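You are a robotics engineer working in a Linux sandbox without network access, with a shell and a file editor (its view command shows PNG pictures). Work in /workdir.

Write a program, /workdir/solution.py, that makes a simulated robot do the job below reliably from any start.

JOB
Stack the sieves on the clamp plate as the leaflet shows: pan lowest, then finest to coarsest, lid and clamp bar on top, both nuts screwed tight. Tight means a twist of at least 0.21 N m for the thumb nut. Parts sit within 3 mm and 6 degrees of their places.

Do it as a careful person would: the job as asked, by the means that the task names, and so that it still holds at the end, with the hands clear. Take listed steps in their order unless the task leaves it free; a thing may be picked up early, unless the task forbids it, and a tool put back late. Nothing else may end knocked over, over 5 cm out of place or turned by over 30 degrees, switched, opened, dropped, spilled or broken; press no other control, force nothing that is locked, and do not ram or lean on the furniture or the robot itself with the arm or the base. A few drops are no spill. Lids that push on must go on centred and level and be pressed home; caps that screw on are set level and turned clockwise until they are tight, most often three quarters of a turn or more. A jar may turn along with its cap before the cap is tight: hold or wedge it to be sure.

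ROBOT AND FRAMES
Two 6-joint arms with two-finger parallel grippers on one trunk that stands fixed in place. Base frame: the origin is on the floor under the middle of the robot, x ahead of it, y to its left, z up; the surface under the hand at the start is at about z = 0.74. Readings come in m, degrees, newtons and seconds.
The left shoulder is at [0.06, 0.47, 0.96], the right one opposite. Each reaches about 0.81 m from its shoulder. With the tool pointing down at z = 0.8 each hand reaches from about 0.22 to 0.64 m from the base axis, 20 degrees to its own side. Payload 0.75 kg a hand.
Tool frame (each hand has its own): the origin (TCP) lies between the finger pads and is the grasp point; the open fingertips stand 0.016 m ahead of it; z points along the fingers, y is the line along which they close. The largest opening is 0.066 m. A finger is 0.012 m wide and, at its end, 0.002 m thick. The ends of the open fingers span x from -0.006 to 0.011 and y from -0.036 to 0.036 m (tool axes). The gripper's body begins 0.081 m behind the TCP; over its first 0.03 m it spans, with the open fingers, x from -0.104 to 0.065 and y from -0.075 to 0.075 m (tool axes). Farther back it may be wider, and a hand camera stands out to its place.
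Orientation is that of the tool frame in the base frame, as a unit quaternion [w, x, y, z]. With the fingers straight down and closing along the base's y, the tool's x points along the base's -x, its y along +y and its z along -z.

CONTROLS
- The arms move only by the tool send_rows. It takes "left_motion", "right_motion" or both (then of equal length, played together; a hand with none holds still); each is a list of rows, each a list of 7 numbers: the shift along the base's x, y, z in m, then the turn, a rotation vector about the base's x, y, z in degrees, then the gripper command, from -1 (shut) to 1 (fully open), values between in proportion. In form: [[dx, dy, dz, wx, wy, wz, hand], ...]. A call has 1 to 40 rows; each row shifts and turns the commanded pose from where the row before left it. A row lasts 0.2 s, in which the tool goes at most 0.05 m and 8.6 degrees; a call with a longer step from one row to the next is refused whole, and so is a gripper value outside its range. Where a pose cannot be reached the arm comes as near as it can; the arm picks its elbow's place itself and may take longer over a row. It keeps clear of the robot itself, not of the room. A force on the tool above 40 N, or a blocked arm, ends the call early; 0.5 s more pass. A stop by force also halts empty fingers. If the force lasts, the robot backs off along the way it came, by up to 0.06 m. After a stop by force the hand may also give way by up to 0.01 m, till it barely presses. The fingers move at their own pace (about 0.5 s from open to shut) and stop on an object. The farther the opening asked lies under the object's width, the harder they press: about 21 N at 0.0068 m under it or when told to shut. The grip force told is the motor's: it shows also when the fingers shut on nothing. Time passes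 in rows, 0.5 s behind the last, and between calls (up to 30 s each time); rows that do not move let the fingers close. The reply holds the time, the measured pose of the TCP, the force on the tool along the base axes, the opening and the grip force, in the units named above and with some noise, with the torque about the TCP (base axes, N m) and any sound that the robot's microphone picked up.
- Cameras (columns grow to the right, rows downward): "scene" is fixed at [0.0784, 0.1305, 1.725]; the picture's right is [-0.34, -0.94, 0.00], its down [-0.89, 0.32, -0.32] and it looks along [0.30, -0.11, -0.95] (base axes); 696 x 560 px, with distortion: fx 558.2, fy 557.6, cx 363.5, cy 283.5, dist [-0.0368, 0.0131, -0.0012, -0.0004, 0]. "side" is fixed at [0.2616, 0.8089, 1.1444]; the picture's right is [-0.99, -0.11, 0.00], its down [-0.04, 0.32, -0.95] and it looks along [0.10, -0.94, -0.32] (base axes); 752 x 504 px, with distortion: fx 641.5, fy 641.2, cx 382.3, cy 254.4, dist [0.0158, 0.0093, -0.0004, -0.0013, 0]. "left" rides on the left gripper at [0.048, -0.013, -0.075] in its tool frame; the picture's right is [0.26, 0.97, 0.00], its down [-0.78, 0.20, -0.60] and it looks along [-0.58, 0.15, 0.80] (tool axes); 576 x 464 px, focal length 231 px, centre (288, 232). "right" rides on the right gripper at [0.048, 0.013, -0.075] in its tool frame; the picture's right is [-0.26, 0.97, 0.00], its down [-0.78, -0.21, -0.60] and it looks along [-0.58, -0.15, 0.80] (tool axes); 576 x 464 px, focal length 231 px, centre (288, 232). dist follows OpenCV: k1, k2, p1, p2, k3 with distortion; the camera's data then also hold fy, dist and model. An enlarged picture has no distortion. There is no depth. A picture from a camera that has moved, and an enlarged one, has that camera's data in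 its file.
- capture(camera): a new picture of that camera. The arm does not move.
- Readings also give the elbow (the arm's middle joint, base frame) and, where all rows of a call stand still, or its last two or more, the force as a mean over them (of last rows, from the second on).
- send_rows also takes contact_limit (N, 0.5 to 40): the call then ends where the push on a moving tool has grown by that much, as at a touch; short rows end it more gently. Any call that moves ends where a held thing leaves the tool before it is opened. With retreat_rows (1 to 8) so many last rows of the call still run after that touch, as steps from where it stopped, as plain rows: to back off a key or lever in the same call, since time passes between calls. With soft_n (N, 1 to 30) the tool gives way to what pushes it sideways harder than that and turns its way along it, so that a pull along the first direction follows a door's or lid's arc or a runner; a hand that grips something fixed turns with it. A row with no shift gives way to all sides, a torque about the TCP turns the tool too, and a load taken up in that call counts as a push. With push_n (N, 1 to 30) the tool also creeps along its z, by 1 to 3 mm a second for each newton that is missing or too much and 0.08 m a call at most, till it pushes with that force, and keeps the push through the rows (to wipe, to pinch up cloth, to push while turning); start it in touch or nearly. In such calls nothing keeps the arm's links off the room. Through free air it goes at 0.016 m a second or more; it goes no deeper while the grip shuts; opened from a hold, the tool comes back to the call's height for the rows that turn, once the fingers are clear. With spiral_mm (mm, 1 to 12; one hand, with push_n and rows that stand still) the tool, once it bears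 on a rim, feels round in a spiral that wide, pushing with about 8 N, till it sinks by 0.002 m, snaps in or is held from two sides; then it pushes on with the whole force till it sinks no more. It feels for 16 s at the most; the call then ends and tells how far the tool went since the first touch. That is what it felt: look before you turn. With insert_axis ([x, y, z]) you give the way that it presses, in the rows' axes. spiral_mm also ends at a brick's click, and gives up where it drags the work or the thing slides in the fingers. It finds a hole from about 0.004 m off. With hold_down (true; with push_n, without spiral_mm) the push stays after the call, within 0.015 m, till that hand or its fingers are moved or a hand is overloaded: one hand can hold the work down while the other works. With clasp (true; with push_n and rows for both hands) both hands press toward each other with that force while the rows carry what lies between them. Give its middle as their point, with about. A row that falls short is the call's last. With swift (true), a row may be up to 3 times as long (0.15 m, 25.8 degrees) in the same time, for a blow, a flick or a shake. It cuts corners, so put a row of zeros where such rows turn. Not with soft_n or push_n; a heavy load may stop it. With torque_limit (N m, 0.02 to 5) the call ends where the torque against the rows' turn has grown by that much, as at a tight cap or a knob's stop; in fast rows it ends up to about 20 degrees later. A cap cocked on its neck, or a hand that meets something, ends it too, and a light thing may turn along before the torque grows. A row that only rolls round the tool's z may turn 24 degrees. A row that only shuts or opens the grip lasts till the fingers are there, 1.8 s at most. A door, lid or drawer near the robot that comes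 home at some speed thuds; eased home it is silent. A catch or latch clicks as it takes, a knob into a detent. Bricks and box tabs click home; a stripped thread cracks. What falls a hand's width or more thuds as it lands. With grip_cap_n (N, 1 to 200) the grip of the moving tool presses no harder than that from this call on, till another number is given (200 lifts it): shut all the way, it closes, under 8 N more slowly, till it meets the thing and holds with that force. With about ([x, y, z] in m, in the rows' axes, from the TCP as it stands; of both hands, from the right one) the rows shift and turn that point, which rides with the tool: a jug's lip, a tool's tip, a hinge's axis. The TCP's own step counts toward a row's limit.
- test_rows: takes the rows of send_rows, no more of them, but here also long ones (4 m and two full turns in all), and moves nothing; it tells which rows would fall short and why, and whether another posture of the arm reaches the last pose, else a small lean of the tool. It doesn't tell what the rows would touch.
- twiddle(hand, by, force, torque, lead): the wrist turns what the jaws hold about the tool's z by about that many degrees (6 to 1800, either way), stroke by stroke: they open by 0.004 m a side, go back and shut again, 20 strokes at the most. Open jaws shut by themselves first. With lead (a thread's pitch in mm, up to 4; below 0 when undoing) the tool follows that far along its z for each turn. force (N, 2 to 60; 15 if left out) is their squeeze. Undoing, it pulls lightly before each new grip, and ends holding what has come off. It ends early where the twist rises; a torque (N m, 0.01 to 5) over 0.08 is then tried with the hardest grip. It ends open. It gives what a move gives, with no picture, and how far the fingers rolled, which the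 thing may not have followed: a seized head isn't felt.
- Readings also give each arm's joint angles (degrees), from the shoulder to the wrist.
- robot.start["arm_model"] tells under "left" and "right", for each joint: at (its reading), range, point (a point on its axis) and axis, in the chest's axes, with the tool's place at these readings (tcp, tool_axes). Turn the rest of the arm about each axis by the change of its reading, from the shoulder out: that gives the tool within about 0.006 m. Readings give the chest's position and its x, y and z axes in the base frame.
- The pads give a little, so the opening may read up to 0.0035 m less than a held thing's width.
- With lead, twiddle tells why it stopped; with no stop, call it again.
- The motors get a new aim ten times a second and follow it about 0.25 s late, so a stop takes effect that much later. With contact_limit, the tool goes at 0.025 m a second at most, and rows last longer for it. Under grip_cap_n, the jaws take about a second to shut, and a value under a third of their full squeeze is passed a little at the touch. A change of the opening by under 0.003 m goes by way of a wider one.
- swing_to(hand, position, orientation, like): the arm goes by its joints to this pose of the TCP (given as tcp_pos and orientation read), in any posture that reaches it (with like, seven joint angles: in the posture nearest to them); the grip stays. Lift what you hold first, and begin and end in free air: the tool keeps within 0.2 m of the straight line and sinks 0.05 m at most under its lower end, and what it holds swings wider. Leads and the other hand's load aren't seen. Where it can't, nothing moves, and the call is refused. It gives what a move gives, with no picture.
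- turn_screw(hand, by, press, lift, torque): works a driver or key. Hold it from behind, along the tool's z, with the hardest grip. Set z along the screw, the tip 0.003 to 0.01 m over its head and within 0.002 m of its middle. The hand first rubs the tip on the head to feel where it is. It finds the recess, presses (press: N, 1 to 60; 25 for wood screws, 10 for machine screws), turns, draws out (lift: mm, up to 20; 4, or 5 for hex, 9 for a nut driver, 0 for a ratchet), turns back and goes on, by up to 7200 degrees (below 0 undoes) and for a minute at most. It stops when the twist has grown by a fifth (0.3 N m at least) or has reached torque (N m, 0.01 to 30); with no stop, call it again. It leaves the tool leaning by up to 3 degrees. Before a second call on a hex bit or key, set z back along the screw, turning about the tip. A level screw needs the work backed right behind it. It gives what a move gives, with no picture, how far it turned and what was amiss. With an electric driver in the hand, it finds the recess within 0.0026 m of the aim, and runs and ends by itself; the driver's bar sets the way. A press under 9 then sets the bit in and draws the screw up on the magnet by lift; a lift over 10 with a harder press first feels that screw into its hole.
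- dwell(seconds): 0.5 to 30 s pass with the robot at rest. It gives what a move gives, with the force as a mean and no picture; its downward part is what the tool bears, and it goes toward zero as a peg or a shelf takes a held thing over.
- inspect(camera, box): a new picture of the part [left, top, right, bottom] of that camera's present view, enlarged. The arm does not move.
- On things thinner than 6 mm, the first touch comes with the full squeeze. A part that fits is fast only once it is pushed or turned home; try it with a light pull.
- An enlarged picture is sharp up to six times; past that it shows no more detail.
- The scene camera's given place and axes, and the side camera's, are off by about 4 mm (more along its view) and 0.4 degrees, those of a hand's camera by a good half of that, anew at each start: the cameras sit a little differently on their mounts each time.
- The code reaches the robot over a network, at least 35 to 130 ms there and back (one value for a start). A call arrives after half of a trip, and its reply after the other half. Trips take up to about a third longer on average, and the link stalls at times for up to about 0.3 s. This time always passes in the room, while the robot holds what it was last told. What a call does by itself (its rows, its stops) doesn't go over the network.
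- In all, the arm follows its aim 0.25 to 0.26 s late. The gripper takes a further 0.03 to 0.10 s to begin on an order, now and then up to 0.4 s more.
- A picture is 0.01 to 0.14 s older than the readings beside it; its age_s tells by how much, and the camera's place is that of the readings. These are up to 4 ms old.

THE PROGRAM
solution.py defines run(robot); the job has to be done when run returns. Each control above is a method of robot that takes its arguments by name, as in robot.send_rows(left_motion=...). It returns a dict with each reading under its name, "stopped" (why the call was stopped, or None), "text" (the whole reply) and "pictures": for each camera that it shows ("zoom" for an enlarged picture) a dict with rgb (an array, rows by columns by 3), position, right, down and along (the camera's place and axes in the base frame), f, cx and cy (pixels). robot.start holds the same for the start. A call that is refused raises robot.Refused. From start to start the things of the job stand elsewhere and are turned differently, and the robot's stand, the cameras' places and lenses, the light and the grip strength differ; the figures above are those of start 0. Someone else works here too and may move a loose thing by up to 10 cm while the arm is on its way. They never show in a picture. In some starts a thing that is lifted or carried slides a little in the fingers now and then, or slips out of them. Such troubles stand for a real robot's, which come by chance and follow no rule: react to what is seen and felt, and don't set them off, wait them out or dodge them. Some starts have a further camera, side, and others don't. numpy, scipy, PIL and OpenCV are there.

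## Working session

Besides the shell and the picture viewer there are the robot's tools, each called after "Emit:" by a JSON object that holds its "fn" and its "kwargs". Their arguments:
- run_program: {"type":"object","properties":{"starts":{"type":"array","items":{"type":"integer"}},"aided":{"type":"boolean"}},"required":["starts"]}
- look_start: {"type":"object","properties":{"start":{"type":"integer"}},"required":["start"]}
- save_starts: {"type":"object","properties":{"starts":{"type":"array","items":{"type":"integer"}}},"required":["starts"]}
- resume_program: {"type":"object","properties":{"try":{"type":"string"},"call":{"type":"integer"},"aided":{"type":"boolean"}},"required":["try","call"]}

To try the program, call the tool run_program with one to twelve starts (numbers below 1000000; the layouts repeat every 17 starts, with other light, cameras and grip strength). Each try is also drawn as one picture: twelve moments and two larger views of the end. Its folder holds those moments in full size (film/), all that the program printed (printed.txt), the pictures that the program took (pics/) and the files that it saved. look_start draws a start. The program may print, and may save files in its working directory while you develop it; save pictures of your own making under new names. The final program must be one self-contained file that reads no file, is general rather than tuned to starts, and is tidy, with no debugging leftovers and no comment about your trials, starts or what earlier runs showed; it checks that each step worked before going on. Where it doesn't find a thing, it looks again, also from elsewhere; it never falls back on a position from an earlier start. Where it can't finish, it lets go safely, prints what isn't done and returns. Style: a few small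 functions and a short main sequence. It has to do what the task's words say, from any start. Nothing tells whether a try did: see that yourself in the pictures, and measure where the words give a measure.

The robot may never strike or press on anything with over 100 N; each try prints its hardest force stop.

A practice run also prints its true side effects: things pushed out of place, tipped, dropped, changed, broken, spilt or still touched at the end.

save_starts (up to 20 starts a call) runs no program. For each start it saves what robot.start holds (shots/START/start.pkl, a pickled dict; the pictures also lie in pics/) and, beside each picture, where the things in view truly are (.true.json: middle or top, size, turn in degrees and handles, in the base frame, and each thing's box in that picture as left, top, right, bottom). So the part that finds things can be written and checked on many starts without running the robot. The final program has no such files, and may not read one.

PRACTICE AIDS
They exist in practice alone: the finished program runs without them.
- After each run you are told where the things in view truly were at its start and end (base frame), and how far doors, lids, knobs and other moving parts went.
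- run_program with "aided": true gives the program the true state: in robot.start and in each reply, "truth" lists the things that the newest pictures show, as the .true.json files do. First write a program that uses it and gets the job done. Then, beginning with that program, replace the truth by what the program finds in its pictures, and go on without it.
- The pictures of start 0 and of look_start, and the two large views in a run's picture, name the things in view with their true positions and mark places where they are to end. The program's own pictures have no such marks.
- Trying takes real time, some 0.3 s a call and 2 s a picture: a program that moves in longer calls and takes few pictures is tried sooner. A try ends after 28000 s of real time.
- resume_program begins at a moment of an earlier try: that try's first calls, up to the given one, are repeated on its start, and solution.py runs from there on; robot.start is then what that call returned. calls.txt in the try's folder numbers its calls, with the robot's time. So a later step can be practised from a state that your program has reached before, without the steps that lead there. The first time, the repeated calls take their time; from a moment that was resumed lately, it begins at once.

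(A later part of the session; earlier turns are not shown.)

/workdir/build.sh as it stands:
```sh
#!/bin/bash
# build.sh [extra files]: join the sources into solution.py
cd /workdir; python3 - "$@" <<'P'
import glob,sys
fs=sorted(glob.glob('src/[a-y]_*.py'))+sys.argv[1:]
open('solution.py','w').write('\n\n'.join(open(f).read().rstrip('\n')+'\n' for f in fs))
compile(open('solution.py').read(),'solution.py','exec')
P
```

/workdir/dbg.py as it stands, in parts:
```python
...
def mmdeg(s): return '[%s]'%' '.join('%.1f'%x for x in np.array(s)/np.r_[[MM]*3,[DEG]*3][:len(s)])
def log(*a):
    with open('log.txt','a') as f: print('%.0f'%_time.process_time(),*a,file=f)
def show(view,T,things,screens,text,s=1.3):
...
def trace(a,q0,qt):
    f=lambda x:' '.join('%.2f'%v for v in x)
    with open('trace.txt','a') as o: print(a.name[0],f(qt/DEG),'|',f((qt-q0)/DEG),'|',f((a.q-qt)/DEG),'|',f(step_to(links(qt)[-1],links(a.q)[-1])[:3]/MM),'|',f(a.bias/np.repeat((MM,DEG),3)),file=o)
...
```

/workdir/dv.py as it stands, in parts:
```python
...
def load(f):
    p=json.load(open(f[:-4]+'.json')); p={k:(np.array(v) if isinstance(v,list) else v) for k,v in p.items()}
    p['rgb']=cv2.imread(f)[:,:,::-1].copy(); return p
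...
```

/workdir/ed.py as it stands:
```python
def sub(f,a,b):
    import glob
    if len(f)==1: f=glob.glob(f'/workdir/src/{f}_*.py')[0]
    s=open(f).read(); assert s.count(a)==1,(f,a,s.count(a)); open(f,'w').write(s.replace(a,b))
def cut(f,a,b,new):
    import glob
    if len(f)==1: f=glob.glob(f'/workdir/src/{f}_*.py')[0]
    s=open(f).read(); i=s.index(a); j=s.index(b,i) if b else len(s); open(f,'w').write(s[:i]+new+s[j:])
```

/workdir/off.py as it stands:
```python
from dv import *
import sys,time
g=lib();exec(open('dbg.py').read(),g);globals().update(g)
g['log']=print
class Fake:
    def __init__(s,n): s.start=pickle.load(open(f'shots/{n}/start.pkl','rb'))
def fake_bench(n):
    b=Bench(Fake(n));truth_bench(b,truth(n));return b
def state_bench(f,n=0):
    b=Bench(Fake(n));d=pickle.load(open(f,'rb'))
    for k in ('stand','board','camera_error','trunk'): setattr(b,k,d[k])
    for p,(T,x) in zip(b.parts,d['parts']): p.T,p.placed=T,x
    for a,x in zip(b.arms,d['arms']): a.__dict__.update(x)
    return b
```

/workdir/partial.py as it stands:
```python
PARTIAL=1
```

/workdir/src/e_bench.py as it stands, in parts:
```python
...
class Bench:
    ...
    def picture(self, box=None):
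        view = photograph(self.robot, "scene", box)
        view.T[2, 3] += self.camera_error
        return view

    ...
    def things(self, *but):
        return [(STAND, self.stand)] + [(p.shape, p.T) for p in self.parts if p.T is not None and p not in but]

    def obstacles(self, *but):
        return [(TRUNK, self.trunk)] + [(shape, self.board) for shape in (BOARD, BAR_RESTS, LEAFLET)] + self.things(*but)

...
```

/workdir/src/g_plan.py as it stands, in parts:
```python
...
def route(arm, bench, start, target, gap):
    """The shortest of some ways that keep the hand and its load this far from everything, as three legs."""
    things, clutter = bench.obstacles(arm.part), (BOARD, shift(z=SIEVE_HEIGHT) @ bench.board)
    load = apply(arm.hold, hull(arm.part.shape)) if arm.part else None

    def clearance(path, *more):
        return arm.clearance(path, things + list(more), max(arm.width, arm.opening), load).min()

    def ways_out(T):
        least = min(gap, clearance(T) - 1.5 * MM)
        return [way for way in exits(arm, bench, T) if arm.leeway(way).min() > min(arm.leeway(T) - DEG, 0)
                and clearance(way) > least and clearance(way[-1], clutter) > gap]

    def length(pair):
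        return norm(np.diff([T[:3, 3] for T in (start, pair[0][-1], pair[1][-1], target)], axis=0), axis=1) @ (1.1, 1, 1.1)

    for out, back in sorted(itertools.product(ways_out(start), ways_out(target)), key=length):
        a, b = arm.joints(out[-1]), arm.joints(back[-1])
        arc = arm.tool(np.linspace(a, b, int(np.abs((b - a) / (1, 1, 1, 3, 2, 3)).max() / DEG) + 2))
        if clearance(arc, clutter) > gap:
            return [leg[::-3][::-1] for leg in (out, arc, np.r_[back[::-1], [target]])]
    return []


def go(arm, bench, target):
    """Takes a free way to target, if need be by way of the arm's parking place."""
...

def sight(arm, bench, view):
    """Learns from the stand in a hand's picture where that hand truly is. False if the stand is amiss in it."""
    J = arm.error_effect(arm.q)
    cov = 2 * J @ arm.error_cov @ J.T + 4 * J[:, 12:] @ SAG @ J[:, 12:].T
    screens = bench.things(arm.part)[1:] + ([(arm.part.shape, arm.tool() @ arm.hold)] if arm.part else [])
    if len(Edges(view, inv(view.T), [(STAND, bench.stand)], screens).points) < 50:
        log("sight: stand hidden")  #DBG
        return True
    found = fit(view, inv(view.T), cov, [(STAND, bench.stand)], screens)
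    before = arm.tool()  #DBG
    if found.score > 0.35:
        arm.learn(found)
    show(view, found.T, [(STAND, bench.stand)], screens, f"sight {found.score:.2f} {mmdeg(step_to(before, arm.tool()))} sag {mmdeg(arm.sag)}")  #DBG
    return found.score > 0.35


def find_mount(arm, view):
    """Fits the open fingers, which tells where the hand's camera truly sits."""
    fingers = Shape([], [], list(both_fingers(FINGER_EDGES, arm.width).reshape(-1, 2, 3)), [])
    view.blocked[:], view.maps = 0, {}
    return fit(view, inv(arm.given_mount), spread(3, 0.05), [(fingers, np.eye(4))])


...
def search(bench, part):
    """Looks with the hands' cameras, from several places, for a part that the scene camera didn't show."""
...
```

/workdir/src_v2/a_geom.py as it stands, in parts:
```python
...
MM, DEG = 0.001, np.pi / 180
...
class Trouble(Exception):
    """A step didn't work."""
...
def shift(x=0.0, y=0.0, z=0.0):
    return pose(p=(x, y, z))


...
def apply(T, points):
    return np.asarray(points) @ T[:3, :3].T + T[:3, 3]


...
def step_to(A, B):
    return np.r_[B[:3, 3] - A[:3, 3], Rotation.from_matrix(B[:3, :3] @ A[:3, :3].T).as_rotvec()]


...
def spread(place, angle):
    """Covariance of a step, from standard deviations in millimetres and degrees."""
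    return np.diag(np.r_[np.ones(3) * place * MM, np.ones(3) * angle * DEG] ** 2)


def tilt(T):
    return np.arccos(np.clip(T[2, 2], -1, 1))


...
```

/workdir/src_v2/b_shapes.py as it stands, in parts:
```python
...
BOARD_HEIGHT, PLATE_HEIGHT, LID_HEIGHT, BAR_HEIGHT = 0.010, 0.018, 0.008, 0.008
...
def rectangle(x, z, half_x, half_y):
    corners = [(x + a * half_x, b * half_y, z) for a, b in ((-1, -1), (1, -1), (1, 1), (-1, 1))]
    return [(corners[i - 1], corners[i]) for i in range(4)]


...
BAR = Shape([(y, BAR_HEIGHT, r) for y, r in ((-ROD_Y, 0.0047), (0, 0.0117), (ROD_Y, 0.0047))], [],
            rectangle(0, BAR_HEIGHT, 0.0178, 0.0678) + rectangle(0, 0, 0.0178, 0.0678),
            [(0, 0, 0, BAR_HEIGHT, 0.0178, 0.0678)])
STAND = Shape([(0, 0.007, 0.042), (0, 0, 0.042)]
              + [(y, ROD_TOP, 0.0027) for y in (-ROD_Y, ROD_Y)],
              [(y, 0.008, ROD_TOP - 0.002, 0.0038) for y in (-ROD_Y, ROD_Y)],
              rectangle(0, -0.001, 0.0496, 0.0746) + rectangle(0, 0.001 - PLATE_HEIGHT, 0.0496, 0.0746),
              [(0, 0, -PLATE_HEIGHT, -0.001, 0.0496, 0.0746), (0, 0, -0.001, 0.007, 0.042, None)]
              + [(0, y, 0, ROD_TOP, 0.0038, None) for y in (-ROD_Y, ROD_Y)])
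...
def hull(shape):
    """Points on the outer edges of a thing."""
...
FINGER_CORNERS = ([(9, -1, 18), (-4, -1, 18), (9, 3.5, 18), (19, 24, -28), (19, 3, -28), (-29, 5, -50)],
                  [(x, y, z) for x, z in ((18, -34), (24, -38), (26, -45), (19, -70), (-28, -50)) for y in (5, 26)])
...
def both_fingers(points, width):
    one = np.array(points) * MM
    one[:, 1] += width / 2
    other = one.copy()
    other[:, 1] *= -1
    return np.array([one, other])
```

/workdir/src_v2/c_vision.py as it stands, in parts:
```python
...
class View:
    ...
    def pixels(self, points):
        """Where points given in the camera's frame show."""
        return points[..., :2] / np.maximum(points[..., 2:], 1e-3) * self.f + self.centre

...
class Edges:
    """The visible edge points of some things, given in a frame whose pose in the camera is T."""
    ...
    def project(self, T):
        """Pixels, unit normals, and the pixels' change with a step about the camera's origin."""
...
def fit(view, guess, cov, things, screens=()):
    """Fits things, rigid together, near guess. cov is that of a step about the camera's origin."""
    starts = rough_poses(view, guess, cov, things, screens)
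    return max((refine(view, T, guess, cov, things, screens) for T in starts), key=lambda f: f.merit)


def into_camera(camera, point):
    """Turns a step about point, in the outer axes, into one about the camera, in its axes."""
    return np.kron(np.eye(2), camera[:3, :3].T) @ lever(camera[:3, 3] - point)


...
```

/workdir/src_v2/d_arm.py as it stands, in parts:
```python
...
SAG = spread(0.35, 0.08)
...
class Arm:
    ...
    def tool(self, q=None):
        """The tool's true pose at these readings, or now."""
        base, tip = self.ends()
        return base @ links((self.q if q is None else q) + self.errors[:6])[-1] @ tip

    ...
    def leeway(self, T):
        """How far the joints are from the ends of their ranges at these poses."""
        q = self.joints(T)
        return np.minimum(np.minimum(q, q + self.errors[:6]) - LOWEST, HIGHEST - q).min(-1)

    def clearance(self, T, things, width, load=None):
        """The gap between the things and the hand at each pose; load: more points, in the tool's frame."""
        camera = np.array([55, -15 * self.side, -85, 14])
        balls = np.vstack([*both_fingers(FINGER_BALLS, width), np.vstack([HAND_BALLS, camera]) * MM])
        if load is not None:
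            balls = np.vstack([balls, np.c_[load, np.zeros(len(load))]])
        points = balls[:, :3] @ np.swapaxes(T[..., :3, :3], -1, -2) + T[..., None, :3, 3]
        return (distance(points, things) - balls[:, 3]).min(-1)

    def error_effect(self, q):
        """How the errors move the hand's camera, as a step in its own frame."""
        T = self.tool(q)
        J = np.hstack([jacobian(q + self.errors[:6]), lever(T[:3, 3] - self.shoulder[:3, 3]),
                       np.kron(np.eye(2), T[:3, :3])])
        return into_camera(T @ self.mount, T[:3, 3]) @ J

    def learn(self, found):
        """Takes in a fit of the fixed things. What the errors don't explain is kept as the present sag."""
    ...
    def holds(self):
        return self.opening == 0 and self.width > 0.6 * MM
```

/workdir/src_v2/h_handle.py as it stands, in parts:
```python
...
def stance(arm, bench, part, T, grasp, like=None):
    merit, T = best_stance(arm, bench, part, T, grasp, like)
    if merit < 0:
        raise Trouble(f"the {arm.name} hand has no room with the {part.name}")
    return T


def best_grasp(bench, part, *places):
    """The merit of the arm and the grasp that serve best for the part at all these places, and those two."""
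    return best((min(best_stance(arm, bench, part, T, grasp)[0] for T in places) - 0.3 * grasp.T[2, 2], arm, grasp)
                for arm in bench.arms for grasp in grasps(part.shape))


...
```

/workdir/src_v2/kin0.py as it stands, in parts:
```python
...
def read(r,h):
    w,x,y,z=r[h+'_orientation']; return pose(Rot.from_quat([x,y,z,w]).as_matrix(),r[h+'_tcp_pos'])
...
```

View /workdir/v/m.png

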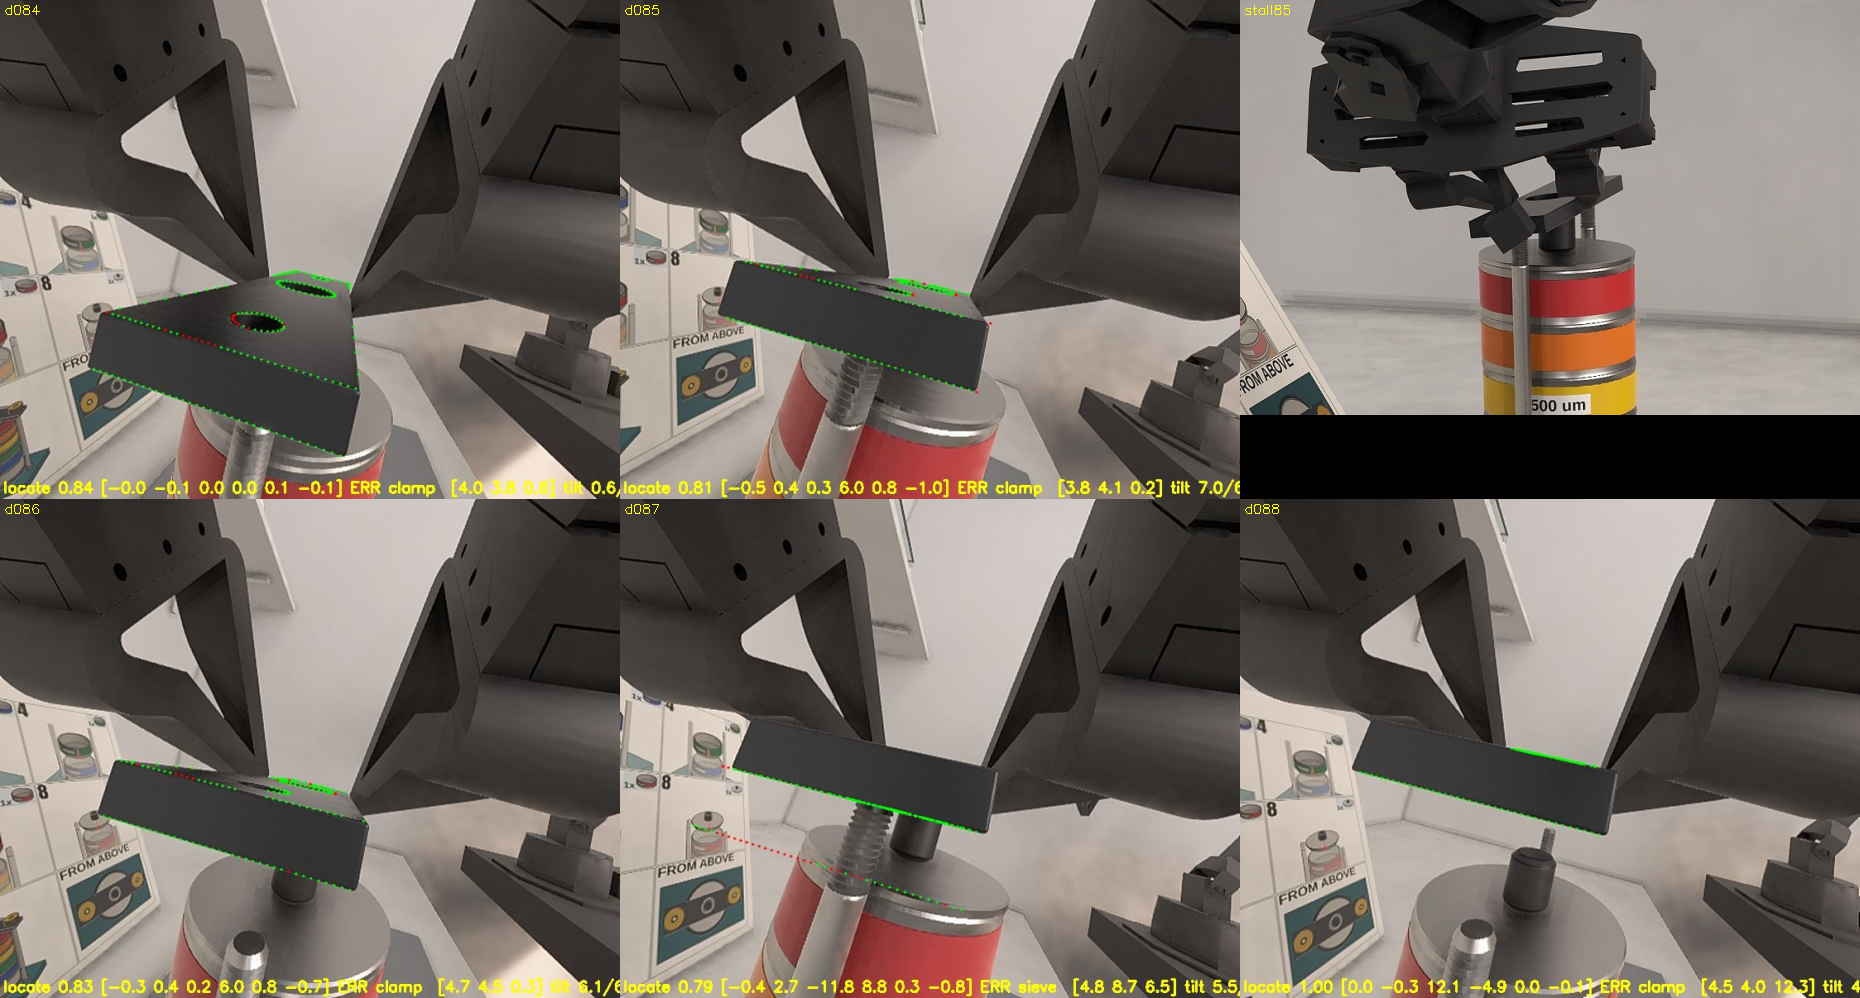

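```bash
cd /workdir && cat > seaterr.py <<'E'
import sys,re,glob,pickle,numpy as np
np.set_printoptions(precision=1,suppress=True)
for d in sorted(sum([glob.glob(f'runs/{a}*') for a in sys.argv[1:]],[])):
    L=open(d+'/log.txt').read().split('\n')
    st=pickle.load(open(sorted(glob.glob(d+'/state*.pkl'),key=lambda f:int(re.findall(r'state(\d+)',f)[0]))[1],'rb'))['stand'][:3,3]*1000
    true=np.array([487+50*round((st[0]-487)/50),5+50*round((st[1]-5)/50),768]);off=st-true
    print(d,off);name=''
    vec=lambda s:np.array(list(map(float,s.split())))
    for i,l in enumerate(L):
        if ' == ' in l: name=l.split('== ')[1]
        if ' above ' in l:
            j=i-1;c=np.zeros(3);sc=[]
            while 'ERR' not in L[j] and j>i-8:
                m=re.search(r'sight ([\d.]+) \[(.*?)\]',L[j])
                if m: c+=vec(m[2])[:3];sc.append(m[1])
                j-=1
            m=re.search(r'ERR.*?\[(.*?)\]',L[j]); n=0
            while ' down ' in L[i+1+n]: n+=1
            if m: e=vec(m[1])-off;print('  %-32s before %-18s after %-18s %s downs %d %s'%(name,e,e+c,sc,n,'STALL' if 'stalled' in L[i+2+n] else ''))
E
python3 seaterr.py 038 037_start46
```

```text
runs/037_start46 [ 0.8 -6.   0. ]
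  pan 1.97 right 45                before [ 0.4 -1.3 -1.2]   after [-0.  -0.5 -0.2]   ['0.61'] downs 6 
  finest sieve 2.0 right 40        before [-0.1 -0.3  0.3]   after [ 0.1 -0.3  0.6]   ['0.66'] downs 8 
  fine sieve 1.64 right 20         before [-1.  -0.3  1.3]   after [-1.1  0.2  0.9]   ['0.77'] downs 9 
  medium sieve 1.83 right 45       before [ 0.5 -0.4  0.5]   after [ 0.6 -0.4  1. ]   ['0.82'] downs 8 
  coarse sieve 2.25 right 15       before [0.5 0.4 0.5]      after [ 0.4  0.5 -0.1]   ['0.74'] downs 7 
  coarsest sieve -0.7 left 10      before [-0.1  0.2  0.2]   after [-0.4  0.4 -0.2]   ['0.78'] downs 6 
  lid -0.7 left 10                 before [-0.6 -0.   0.5]   after [-0.5 -0.2  0.7]   ['0.69'] downs 9 
  clamp bar 2.04 right 30          before [-0.  -0.7 -0.7]   after [-0.  -0.7 -0.7]   [] downs 15 
  left nut 2.05 right 25           before [-0.  -0.  -0.4]   after [-0.  -0.  -0.4]   [] downs 5 
  right nut 2.2 right 10           before [ 0.6 -0.1 -0.3]   after [ 0.8  0.1 -0.1]   ['0.73'] downs 7 
runs/038_start19 [-1.1  3.7  0. ]
  pan 2.03 right 45                before [ 1.3 -1.6 -1.1]   after [ 1.  -0.5 -0.5]   ['0.75'] downs 7 
  finest sieve 2.02 right 40       before [0.7 0.  0.5]      after [0.8 0.  0.6]      ['0.78'] downs 8 
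  fine sieve 2.12 left 40          before [-0.2  0.3  0.5]   after [0.1 0.2 1.1]      ['0.76'] downs 8 
  medium sieve 2.05 left 25        before [ 0.1 -0.6  0.2]   after [ 0.  -0.6 -0.6]   ['0.70'] downs 5 
  coarse sieve 2.25 right 30       before [0.2 0.5 0.7]      after [0.2 0.6 0.2]      ['0.81'] downs 6 
  coarsest sieve 2.13 left 30      before [-1.  -1.1  0.2]   after [-0.6 -0.8  0.3]   ['0.74'] downs 8 
  lid 2.06 left 30                 before [-0.4  0.1  1.5]   after [-0.4  0.1  1.5]   [] downs 7 
  clamp bar 1.98 left 40           before [-0.2  0.  -0.1]   after [-0.2  0.  -0.1]   [] downs 13 
  left nut 2.05 left 20            before [-0.2  0.1 -0.1]   after [-0.1 -0.2 -0.1]   ['0.61'] downs 5 
  right nut 2.05 right 20          before [ 0.8 -0.1 -0.8]   after [ 0.8  0.  -0.5]   ['0.77'] downs 4 
runs/038_start20 [4.2 6.4 0. ]
  pan 1.97 left 45                 before [-1.5  0.8  3.6]   after [0.1 0.3 0.3]      ['0.66'] downs 7 
  finest sieve 2.0 right 40        before [ 0.4 -0.8  0.6]   after [ 0.3 -0.2  1.8]   ['0.74'] downs 7 
  fine sieve 2.07 right 40         before [ 0.  -0.3  1.2]   after [ 0.1 -0.   1.5]   ['0.83'] downs 7 
  medium sieve 2.0 left 35         before [ 1.3 -0.2  0.6]   after [ 0.6 -0.   0.1]   ['0.82'] downs 7 
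  coarse sieve 2.03 right 35       before [ 0.3 -0.3  1.4]   after [ 0.3 -0.3  0.6]   ['0.83'] downs 6 
  coarsest sieve 2.13 left 40      before [ 0.7 -0.6  0.3]   after [ 0.7 -0.6  0.3]   [] downs 6 
  lid 2.07 left 35                 before [ 0.6 -0.6  0.9]   after [ 0.6 -0.6  0.9]   [] downs 7 
  clamp bar 1.77 left 55           before [-0.2 -2.6  0.6]   after [-0.2 -2.6  0.6]   [] downs 16 STALL
  clamp bar 1.77 left 55           before [ 0.5 -1.9  0.3]   after [ 0.5 -1.9  0.3]   [] downs 16 STALL
runs/038_start30 [-0.1 -0.7  0. ]
  pan 1.98 right 45                before [ 0.1 -1.9 -0.6]   after [-0.4 -0.7  0. ]   ['0.56'] downs 12 
  finest sieve 2.02 right 40       before [ 0.3 -0.1  0.8]   after [ 0.2 -0.2  0.6]   ['0.61'] downs 5 
  fine sieve 2.1 right 30          before [ 0.5 -0.5  0.1]   after [ 0.7 -0.1 -0.6]   ['0.76'] downs 6 
  medium sieve 1.93 right 45       before [ 0.7  0.1 -0.2]   after [0.5 0.1 0.8]      ['0.76'] downs 7 
  coarse sieve 2.13 right 20       before [0.1 0.3 1. ]      after [0.1 0.4 0.5]      ['0.66'] downs 7 
  coarsest sieve 1.85 left 55      before [ 0.4 -0.8  0.4]   after [ 0.4 -0.8  0.4]   [] downs 7 
  lid 1.68 left 60                 before [-0.9  0.5  1.4]   after [-0.9  0.5  1.4]   [] downs 4 
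  clamp bar 1.81 right 40          before [-0.1  0.6  0.2]   after [-0.1  0.6  0.2]   [] downs 13 
  left nut 2.07 right 35           before [1.3 0.5 0.4]      after [1.3 0.5 0.4]      [] downs 6 
  right nut 2.15 right 15          before [-0.2 -0.5 -0.8]   after [-0.  -0.2 -0.6]   ['0.69'] downs 5 
runs/038_start33 [ 1. -1.  0.]
  pan 1.96 left 45                 before [ 1.4 -0.5  1. ]   after [ 1.2 -0.3 -0.2]   ['0.67'] downs 6 
  finest sieve 2.02 right 40       before [ 1.2 -0.4 -0.4]   after [1.1 0.  0. ]      ['0.78'] downs 8 
  fine sieve 2.07 left 40          before [ 0.7 -0.4 -0.2]   after [ 0.5 -0.4 -0.5]   ['0.85'] downs 5 
  medium sieve 1.85 left 30        before [ 1.1  0.2 -0.7]   after [ 0.6 -0.7 -0.5]   ['0.84'] downs 12 STALL
  medium sieve 1.85 left 30        before [-0.3 -0.2 -0.3]   after [0.  0.  0.2]      ['0.84'] downs 10 
  coarse sieve 2.12 right 25       before [ 0.3 -0.9 -0. ]   after [ 0.2 -0.6 -0.2]   ['0.79'] downs 8 
  coarsest sieve 2.15 left 30      before [ 0.1 -0.5  0.5]   after [ 0.2  0.  -0.8]   ['0.77'] downs 5 
  lid 2.1 left 30                  before [ 0.5 -0.8 -1.2]   after [ 0.5 -0.8 -1.2]   [] downs 7 
  clamp bar 1.94 left 40           before [-0.5 -0.2 -0.6]   after [-0.5 -0.2 -0.6]   [] downs 12 
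  left nut 1.85 right 40           before [ 1.1  0.3 -0.2]   after [ 1.1  0.3 -0.2]   [] downs 7 
  right nut 2.12 right 20          before [-0.1  0.2  0. ]   after [ 0.1  0.  -0.1]   ['0.71'] downs 8 
```

```bash
cd /workdir && grep -A48 '== medium' runs/038_start33/log.txt | cut -c1-500 | grep -v band | sed 's/^[0-9]* //' | tr '\n' ';' | sed 's/;d\([0-9]\)/\nd\1/g'; echo; grep -A24 '== pan' runs/038_start30/log.txt | cut -c1-500 | grep -v band | sed 's/^[0-9]* //' | tr '\n' ';' | sed 's/;d\([0-9]\)/\nd\1/g'
```

```text
== medium sieve 1.85 left 30
d062 locate 0.70 [-0.6 -0.1 0.2 0.3 -0.1 0.1] ERR medium [2.6 0.0 -0.5] tilt 12.8/13
d063 locate 0.68 [0.2 0.2 0.5 -0.0 -0.9 -0.0] ERR medium [2.6 0.2 -0.1] tilt 13.7/13;at grasp [0.0 0.4 0.6 -0.0 0.0 0.4];shut [0.0 -0.3 0.6 -0.1 0.0 0.3] 0.0021 23.6
d064 locate 0.65 [-1.1 -2.0 -0.4 -0.2 0.7 -0.0] ERR medium [1.9 -0.6 -0.8] tilt 12.4/13
d065 locate 0.64 [-0.2 0.0 -0.1 0.3 0.5 -0.0] ERR medium [2.1 -0.8 -0.7] tilt 0.2/0
d066 sight 0.84 [-0.5 -0.9 0.2 0.1 0.0 -0.1] sag [0.5 -0.3 -0.0 0.0 0.0 0.0];above [0.3 0.1 12.2 -0.3 -0.0 -0.3];down [0.3 0.1 12.2];down [0.6 0.5 14.4];down [0.6 0.2 10.8];down [-0.2 1.3 9.2];down [-1.6 -1.2 11.7];down [-0.5 -0.7 13.4];down [1.4 -0.4 14.6];down [-1.8 -0.2 9.3];down [-0.7 0.8 11.1];down [2.3 -0.6 11.6];down [-1.1 2.2 4.8];down [-0.2 0.9 4.9]
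d067 locate 0.65 [-0.1 0.1 0.1 -0.1 0.0 0.0] ERR medium [1.3 -1.3 -0.1] tilt 0.3/0;stalled [('sieve pan', [0.486, 0.005, 0.785], 0), ('finest sieve', [0.486, 0.005, 0.811], 0), ('fine sieve', [0.486, 0.005, 0.837], 0), ('medium sieve', [0.485, 0.005, 0.865], 0), ('sieve clamp plate', [0.487, 0.005, 0.851], 0), ('sieve kit board', [0.457, 0.005, 0.749], 0)] [0.488, 0.004, 0.768]
d068 locate 0.65 [-0.1 0.0 0.0 -0.0 0.0 -0.0] ERR medium [0.7 -1.2 -0.3] tilt 0.2/0
d069 sight 0.84 [0.3 0.2 0.5 0.1 -0.0 0.0] sag [-0.1 -0.1 -0.2 -0.0 -0.0 0.0];above [-0.1 -0.3 11.2 0.2 0.3 0.3];down [-0.1 -0.3 11.2];down [-0.2 0.0 9.0];down [0.1 0.0 6.7];down [-0.2 0.2 5.5];down [0.3 -0.8 3.6];down [0.2 0.4 4.6];down [0.3 1.2 3.1];down [0.1 1.1 2.9];down [-0.7 0.5 1.3];down [0.0 -0.4 -0.4]
d070 locate 0.66 [0.0 -0.9 0.4 -2.3 -1.4 -0.0] ERR medium [1.0 -0.9 0.0] tilt 0.1/0;left [-1.0 -0.8 0.0] 0.1;##### state218.pkl putting on the coarse sieve t= None 19:26:15;== coarse sieve 2.12 right 25
d071 locate 0.74 [0.1 -0.2 1.1 -0.7 0.1 0.0] ERR coarse [0.5 -1.1 0.7] tilt 0.6/0
d072 locate 0.69 [-0.2 0.2 0.1 0.5 -0.1 -0.0] ERR coarse [0.3 -1.0 0.8] tilt 0.3/0;at grasp [0.2 0.3 0.0 0.2 -0.1 0.1];shut [0.4 0.4 0.1 0.2 -0.1 0.1] 0.0023 24.1
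d073 locate 0.68 [1.1 1.3 -0.1 0.6 -0.3 -0.0] ERR coarse [1.0 -1.5 0.2] tilt 0.4/0
d074 locate 0.76 [0.0 0.1 -0.2 0.3 -0.0 -0.0] ERR coarse [1.3 -1.9 -0.0] tilt 0.5/1
d075 sight 0.79 [-0.1 0.3 -0.2 0.1 0.1 0.0] sag [-0.2 0.3 0.2 -0.1 -0.1 0.0];
== pan 1.98 right 45
d046 locate 0.57 [0.4 0.9 7.6 0.6 1.4 0.0] ERR sieve  [1.0 0.6 0.0] tilt 0.9/0
d047 locate 0.55 [-0.5 0.3 -0.1 0.4 -0.2 -0.0] ERR sieve  [0.4 0.8 -0.0] tilt 1.1/0;at grasp [-0.7 0.0 0.8 0.1 -0.1 0.5];shut [-0.7 0.4 1.2 0.2 -0.1 0.4] 0.0031 32.9
d048 locate 0.70 [0.1 -0.1 1.2 -1.6 -0.1 0.0] ERR sieve  [0.0 -0.2 0.2] tilt 0.5/1
d049 locate 0.59 [0.2 -0.5 -0.3 -0.3 -0.3 0.0] ERR sieve  [0.0 -2.6 -0.6] tilt 0.6/1
d050 sight 0.56 [-0.5 1.2 0.6 0.2 -0.0 -0.2] sag [-0.1 0.1 -0.5 0.0 0.0 0.1];above [-0.3 0.5 11.4 0.1 -0.0 0.3];down [-0.3 0.5 11.4];down [0.3 1.5 10.7];down [-0.5 -1.3 8.7];down [0.3 -1.1 7.8];down [-0.1 -0.6 5.2];down [0.6 -0.1 5.3];down [1.1 -0.3 4.2];down [1.4 -0.6 3.6];down [1.1 -1.1 2.5];down [0.9 -1.1 2.2];down [0.9 -1.2 1.9];down [1.1 -1.2 1.9]
d051 locate 0.57 [-0.7 1.2 -2.3 -0.2 1.1 -0.0] ERR sieve  [0.1 -0.7 -0.4] tilt 0.5/0;left [0.4 -0.1 -0.4] 0.5;##### state96.pkl putting on the finest sieve t= None 19:22:05;
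```

```bash
cd /workdir && python3 - <<'E'
from ed import *
sub('b','''            rectangle(0, BAR_HEIGHT, 0.0178, 0.0678) + rectangle(0, 0, 0.0178, 0.0678),
''','''            rectangle(0, BAR_HEIGHT, 0.0178, 0.0678) + rectangle(0, 0, 0.0178, 0.0678)
            + [((x, y, 0), (x, y, BAR_HEIGHT)) for x in (-0.0178, 0.0178) for y in (-0.0678, 0.0678)],
''')
sub('d','''    def clearance(self, T, things, width, load=None):
        """The gap between the things and the hand at each pose; load: more points, in the tool's frame."""
''','''    def clearance(self, T, things, width, loaded=False):
        """The gap between the things and the hand at each pose; loaded: with what it holds."""
''')
sub('d','''        if load is not None:
            balls = np.vstack([balls, np.c_[load, np.zeros(len(load))]])
''','''        if loaded and self.part:
            balls = np.vstack([balls, apply(self.hold, hull(self.part.shape)) @ np.eye(3, 4)])
''')
sub('g','''    load = apply(arm.hold, hull(arm.part.shape)) if arm.part else None
''','')
sub('g','max(arm.width, arm.opening), load).min()','max(arm.width, arm.opening), loaded=True).min()')
cut('g','def sight(','def find_mount','''# ---------------------------------------------------------------- learning where the hands truly are

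def stand_screens(arm, bench, T):
    """What may hide the stand from a hand's camera with the tool at T."""
    return bench.things(arm.part)[1:] + ([(arm.part.shape, T @ arm.hold)] if arm.part else [])


def vagueness(arm, bench, view, T):
    """How unsure the tool's place stays after a picture like this one, taken of the stand with the tool at T."""
    camera = T @ arm.mount
    _, normal, J = Edges(view, inv(camera), [(STAND, bench.stand)], stand_screens(arm, bench, T)).project(inv(camera))
    J = np.einsum("ni,nij->nj", normal, J) @ into_camera(camera, T[:3, 3])
    return np.sqrt(np.trace(inv(J.T @ J + inv(spread(3, 0.3)))[:3, :3]))


def sight(arm, bench, view):
    """Learns from the stand in a hand's picture where that hand truly is. False if the stand is amiss in it."""
    J, screens = arm.error_effect(arm.q), stand_screens(arm, bench, arm.tool())
    cov = 2 * J @ arm.error_cov @ J.T + 12 * J[:, 12:] @ SAG @ J[:, 12:].T
    found = fit(view, inv(view.T), cov, [(STAND, bench.stand)], screens)
    before = arm.tool()  #DBG
    if found.score > 0.35:
        arm.learn(found)
    show(view, found.T, [(STAND, bench.stand)], screens, f"sight {found.score:.2f} {mmdeg(step_to(before, arm.tool()))} vague {vagueness(arm, bench, view, arm.tool()) / MM:.2f} sag {mmdeg(arm.sag)}")  #DBG
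    return found.score > 0.35


def take_bearings(arm, bench):
    """Sights the stand from where the hand is or, if too much of it is hidden there, from close by."""
    view, here = arm.picture(), arm.tool()
    if vagueness(arm, bench, view, here) > VAGUE:
        poses = np.array([shift(*by) @ here for by in itertools.product((-0.035, 0, 0.035), (-0.035, 0, 0.035), (0.01, 0.035))])
        gaps = arm.clearance(poses, bench.obstacles(arm.part), arm.width, loaded=True)
        poses = poses[(arm.leeway(poses) > 3 * DEG) & (gaps > 0.014)]
        go(arm, bench, min([here, *poses], key=lambda T: vagueness(arm, bench, view, T)))
        view = arm.picture()
    if vagueness(arm, bench, view, arm.tool()) < 2 * VAGUE and not sight(arm, bench, view):
        raise Trouble("the clamp plate isn't where it was")
    go(arm, bench, here)


''')
sub('g','''def stand_screens(''','''VAGUE = 0.7 * MM


def stand_screens(''')
E
./build.sh dbg.py partial.py
cat > c1.py <<'E'
from off import *
import glob,re
for d in sys.argv[1:]:
    fs=sorted(glob.glob(f'runs/{d}/state*.pkl'),key=lambda f:int(re.findall(r'state(\d+)',f)[0]))
    for f in fs[1:11]:
        b=state_bench(f);part=next((p for p in b.parts if not p.placed),None)
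        if part is None: break
        goal=b.stand@part.seat;m,arm,gr=best_grasp(b,part,part.T,goal)
        if m<0: continue
        arm.part,arm.hold,arm.width=part,inv(gr.T),gr.opening-.014
        T=shift(z=part.depth+.016)@stance(arm,b,part,goal,gr);view=arm.lens
        for piece in FINGER_CORNERS:
            for corners in view.pixels(apply(inv(arm.mount), both_fingers(piece, arm.width))):
                cv2.fillConvexPoly(view.blocked, cv2.convexHull(corners.astype(np.int32)), 1)
        by=np.array(list(itertools.product((-0.035, 0, 0.035), (-0.035, 0, 0.035), (0.01, 0.035))))
        poses=np.array([shift(*x)@T for x in by]);ok=(arm.leeway(poses) > 3 * DEG) & (arm.clearance(poses, b.obstacles(arm.part), arm.width, loaded=True) > 0.014)
        v=np.array([vagueness(arm,b,view,P) for P in poses[ok]])/MM
        n=lambda T:len(Edges(view, inv(T@arm.mount), [(STAND, b.stand)], stand_screens(arm,b,T)).points)
        print(d,part.name,arm.name,round(180-tilt(gr.T)/DEG),'n',n(T),'v %.2f'%(vagueness(arm,b,view,T)/MM),'|',len(v),*(('%.2f'%v.min(),by[ok][v.argmin()],n(poses[ok][v.argmin()])) if len(v) else ()))
E
python3 c1.py 038_start20 038_start30 038_start33
```

```text
038_start20 pan left 45 n 181 v 0.18 | 4 0.22 [0.   0.04 0.01] 180
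038_start20 finest sieve right 40 n 150 v 0.29 | 4 0.36 [ 0.   -0.04  0.01] 138
038_start20 fine sieve right 40 n 137 v 0.39 | 4 0.48 [ 0.   -0.04  0.01] 109
038_start20 medium sieve left 35 n 141 v 0.47 | 4 0.54 [0.   0.04 0.01] 114
038_start20 coarse sieve right 35 n 91 v 0.43 | 4 0.62 [ 0.   -0.04  0.04] 73
038_start20 coarsest sieve left 40 n 41 v 0.54 | 8 0.30 [ 0.   -0.04  0.01] 30
038_start20 lid left 35 n 26 v 1.43 | 9 0.80 [0.   0.04 0.04] 30
038_start20 clamp bar left 55 n 15 v 1.05 | 11 1.44 [0.04 0.04 0.01] 19
038_start20 clamp bar left 55 n 15 v 1.05 | 11 1.44 [0.04 0.04 0.01] 19
038_start30 pan right 45 n 90 v 0.26 | 4 0.20 [0.   0.04 0.01] 191
038_start30 finest sieve right 40 n 70 v 0.47 | 4 0.39 [0.   0.04 0.01] 135
038_start30 fine sieve right 30 n 164 v 0.37 | 4 0.40 [ 0.   -0.04  0.01] 127
038_start30 medium sieve right 45 n 128 v 0.53 | 4 0.58 [ 0.   -0.04  0.01] 94
038_start30 coarse sieve right 20 n 156 v 0.66 | 7 0.48 [0.04 0.   0.04] 55
038_start30 coarsest sieve left 55 n 25 v 0.62 | 4 0.79 [0.   0.04 0.04] 42
038_start30 lid left 60 n 55 v 0.37 | 7 0.53 [0.   0.   0.04] 31
038_start30 clamp bar right 40 n 0 v 5.20 | 13 1.95 [ 0.04 -0.04  0.01] 16
038_start30 left nut right 35 n 27 v 1.99 | 15 0.55 [ 0.   -0.04  0.01] 22
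038_start30 right nut right 15 n 112 v 1.39 | 12 0.94 [-0.04  0.04  0.01] 143
038_start33 pan left 45 n 211 v 0.17 | 4 0.20 [0.   0.04 0.01] 214
038_start33 finest sieve right 40 n 177 v 0.23 | 4 0.33 [-0.04  0.    0.01] 224
038_start33 fine sieve left 40 n 162 v 0.35 | 4 0.42 [0.   0.04 0.01] 138
038_start33 medium sieve left 30 n 119 v 0.49 | 2 0.68 [-0.04  0.    0.04] 132
038_start33 coarse sieve right 25 n 131 v 0.46 | 5 0.29 [0.04 0.   0.01] 63
038_start33 coarsest sieve left 30 n 61 v 0.37 | 7 0.31 [ 0.   -0.04  0.01] 38
038_start33 lid left 30 n 39 v 1.18 | 10 0.55 [0.04 0.   0.01] 23
038_start33 clamp bar left 40 n 0 v 5.20 | 12 1.22 [0.04 0.04 0.04] 27
038_start33 left nut right 40 n 16 v 2.72 | 12 0.55 [ 0.   -0.04  0.01] 20
038_start33 right nut right 20 n 105 v 1.02 | 12 0.98 [-0.04  0.04  0.01] 122
```

```bash
cd /workdir && sed -i 's/itertools.product((-0.035, 0, 0.035), (-0.035, 0, 0.035), (0.01, 0.035))/itertools.product((-.06,-0.03, 0, 0.03,.06), (-.06,-0.03, 0, 0.03,.06), (0.003,0.025, 0.05))/; s/for f in fs\[1:11\]/for f in fs[7:11]/' c1.py && time python3 c1.py 038_start20 038_start30 038_start33 038_start19 037_start46 037_start23
```

```text
038_start20 lid left 35 n 26 v 1.43 | 36 0.66 [-0.06  0.    0.  ] 113
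038_start20 clamp bar left 55 n 15 v 1.05 | 44 1.21 [0. 0. 0.] 12
038_start20 clamp bar left 55 n 15 v 1.05 | 44 1.21 [0. 0. 0.] 12
038_start30 lid left 60 n 55 v 0.37 | 31 0.48 [0.   0.   0.03] 39
038_start30 clamp bar right 40 n 0 v 5.20 | 47 1.21 [-0.06  0.    0.  ] 12
038_start30 left nut right 35 n 27 v 1.99 | 53 0.51 [ 0.   -0.03  0.  ] 23
038_start30 right nut right 15 n 112 v 1.39 | 45 0.72 [-0.03  0.06  0.  ] 144
038_start33 lid left 30 n 39 v 1.18 | 40 0.46 [0.03 0.   0.  ] 31
038_start33 clamp bar left 40 n 0 v 5.20 | 44 0.69 [-0.06  0.    0.  ] 30
038_start33 left nut right 40 n 16 v 2.72 | 44 0.50 [ 0.   -0.03  0.  ] 20
038_start33 right nut right 20 n 105 v 1.02 | 43 0.86 [-0.06  0.06  0.  ] 163
038_start19 lid left 30 n 32 v 1.20 | 42 0.48 [0.03 0.   0.  ] 26
038_start19 clamp bar left 40 n 0 v 5.20 | 47 1.20 [-0.06  0.    0.  ] 15
038_start19 left nut left 20 n 107 v 1.03 | 48 0.53 [0.03 0.   0.  ] 52
038_start19 right nut right 20 n 91 v 1.02 | 43 0.84 [-0.06  0.06  0.  ] 159
037_start46 clamp bar right 30 n 0 v 5.20 | 46 0.88 [-0.06  0.    0.03] 22
037_start46 left nut right 25 n 46 v 2.12 | 49 0.43 [ 0.   -0.03  0.  ] 46
037_start46 right nut right 10 n 128 v 1.44 | 46 0.73 [-0.03  0.06  0.  ] 159
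037_start23 lid left 50 n 36 v 0.52 | 39 0.38 [0.03 0.   0.  ] 36
037_start23 clamp bar right 50 n 5 v 1.98 | 46 1.37 [-0.06  0.    0.  ] 10
037_start23 left nut right 40 n 21 v 2.41 | 41 0.50 [ 0.   -0.03  0.  ] 22
037_start23 right nut right 25 n 71 v 1.04 | 49 0.67 [-0.03  0.06  0.  ] 96
real	0m9.118s
user	0m8.855s
sys	0m0.237s
```

```bash
cd /workdir && cat > c2.py <<'E'
from off import *
import glob,re
def block(arm):
    view=arm.lens;view.blocked[:]=0
    for piece in FINGER_CORNERS:
        for corners in view.pixels(apply(inv(arm.mount), both_fingers(piece, arm.width))):
            cv2.fillConvexPoly(view.blocked, cv2.convexHull(corners.astype(np.int32)), 1)
    return view
def vg(arm,b,T):
    view=block(arm);camera = T @ arm.mount
    _, normal, J = Edges(view, inv(camera), [(STAND, b.stand)], stand_screens(arm, b, T)).project(inv(camera))
    J = np.einsum("ni,nij->nj", normal, J) @ into_camera(camera, T[:3, 3])
    return '%3d %s'%(len(J),np.sqrt(np.diag(inv(J.T @ J + inv(spread(3, 0.3)))[:3, :3]))/MM)
for d in sys.argv[1:]:
    fs=sorted(glob.glob(f'runs/{d}/state*.pkl'),key=lambda f:int(re.findall(r'state(\d+)',f)[0]))
    for f in fs[7:11]:
        b=state_bench(f);part=next((p for p in b.parts if not p.placed),None)
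        if part is None: break
        goal=b.stand@part.seat;m,arm,gr=best_grasp(b,part,part.T,goal)
        if m<0: continue
        arm.part,arm.hold,arm.width=part,inv(gr.T),gr.opening-.014
        T=shift(z=part.depth+.016)@stance(arm,b,part,goal,gr);a=vg(arm,b,T)
        arm.part,arm.width=None,.066
        print(d[4:],'%-10s'%part.name,arm.name[0],round(180-tilt(gr.T)/DEG),a,'|',vg(arm,b,T),'|',vg(arm,b,T@shift(z=-.03)))
E
python3 c2.py 038_start20 038_start30 038_start33 038_start19 037_start46 037_start23
```

```text
start20 lid        l 35  26 [1.09 0.16 0.91] |  38 [0.33 0.15 0.3 ] |  45 [0.39 0.23 0.35]
start20 clamp bar  l 55  15 [0.37 0.72 0.66] |  29 [0.25 0.5  0.41] |  25 [0.34 0.84 0.75]
start20 clamp bar  l 55  15 [0.37 0.72 0.66] |  25 [0.26 0.5  0.42] |  20 [0.35 0.87 0.77]
start30 lid        l 60  55 [0.3  0.18 0.12] |  59 [0.29 0.18 0.12] |  57 [0.45 0.26 0.2 ]
start30 clamp bar  r 40   0 [3. 3. 3.] |  22 [0.26 0.38 0.61] |  26 [0.36 0.42 0.79]
start30 left nut   r 35  27 [1.32 0.85 1.23] |  27 [1.32 0.85 1.23] |  27 [0.48 0.39 0.5 ]
start30 right nut  r 15 112 [0.94 0.54 0.87] | 120 [0.59 0.32 0.75] | 111 [0.69 0.4  0.9 ]
start33 lid        l 30  39 [0.92 0.12 0.74] |  57 [0.27 0.12 0.26] |  58 [0.37 0.19 0.38]
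start33 clamp bar  l 40   0 [3. 3. 3.] |  28 [0.26 0.4  0.56] |  28 [0.37 0.53 0.82]
start33 left nut   r 40  16 [1.63 1.52 1.55] |  16 [1.63 1.52 1.55] |  16 [1.65 1.59 1.77]
start33 right nut  r 20 105 [0.6  0.4  0.72] | 108 [0.59 0.39 0.69] | 101 [0.7  0.47 0.83]
start19 lid        l 30  32 [0.9  0.12 0.79] |  51 [0.24 0.12 0.26] |  49 [0.36 0.2  0.38]
start19 clamp bar  l 40   0 [3. 3. 3.] |  27 [0.25 0.32 0.54] |  26 [0.36 0.46 0.81]
start19 left nut   l 20 107 [0.59 0.43 0.73] | 110 [0.58 0.41 0.7 ] | 102 [0.67 0.5  0.83]
start19 right nut  r 20  91 [0.61 0.37 0.73] |  95 [0.59 0.35 0.7 ] | 101 [0.68 0.43 0.82]
start46 clamp bar  r 30   0 [3. 3. 3.] |  23 [0.26 0.25 0.6 ] |  27 [0.3  0.31 0.79]
start46 left nut   r 25  46 [1.3  0.68 1.53] |  46 [1.3  0.68 1.53] |  53 [0.39 0.31 0.28]
start46 right nut  r 10 128 [0.97 0.48 0.94] | 136 [0.59 0.29 0.83] | 119 [0.69 0.38 1.  ]
start23 lid        l 50  36 [0.47 0.12 0.2 ] |  43 [0.35 0.12 0.19] |  43 [0.5 0.2 0.3]
start23 clamp bar  r 50   5 [0.52 1.24 1.45] |  28 [0.26 0.47 0.48] |  25 [0.35 0.71 0.79]
start23 left nut   r 40  21 [1.56 1.18 1.41] |  21 [1.56 1.18 1.41] |  23 [1.65 1.32 1.68]
start23 right nut  r 25  71 [0.65 0.4  0.7 ] |  71 [0.65 0.4  0.7 ] |  70 [0.74 0.48 0.81]
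```

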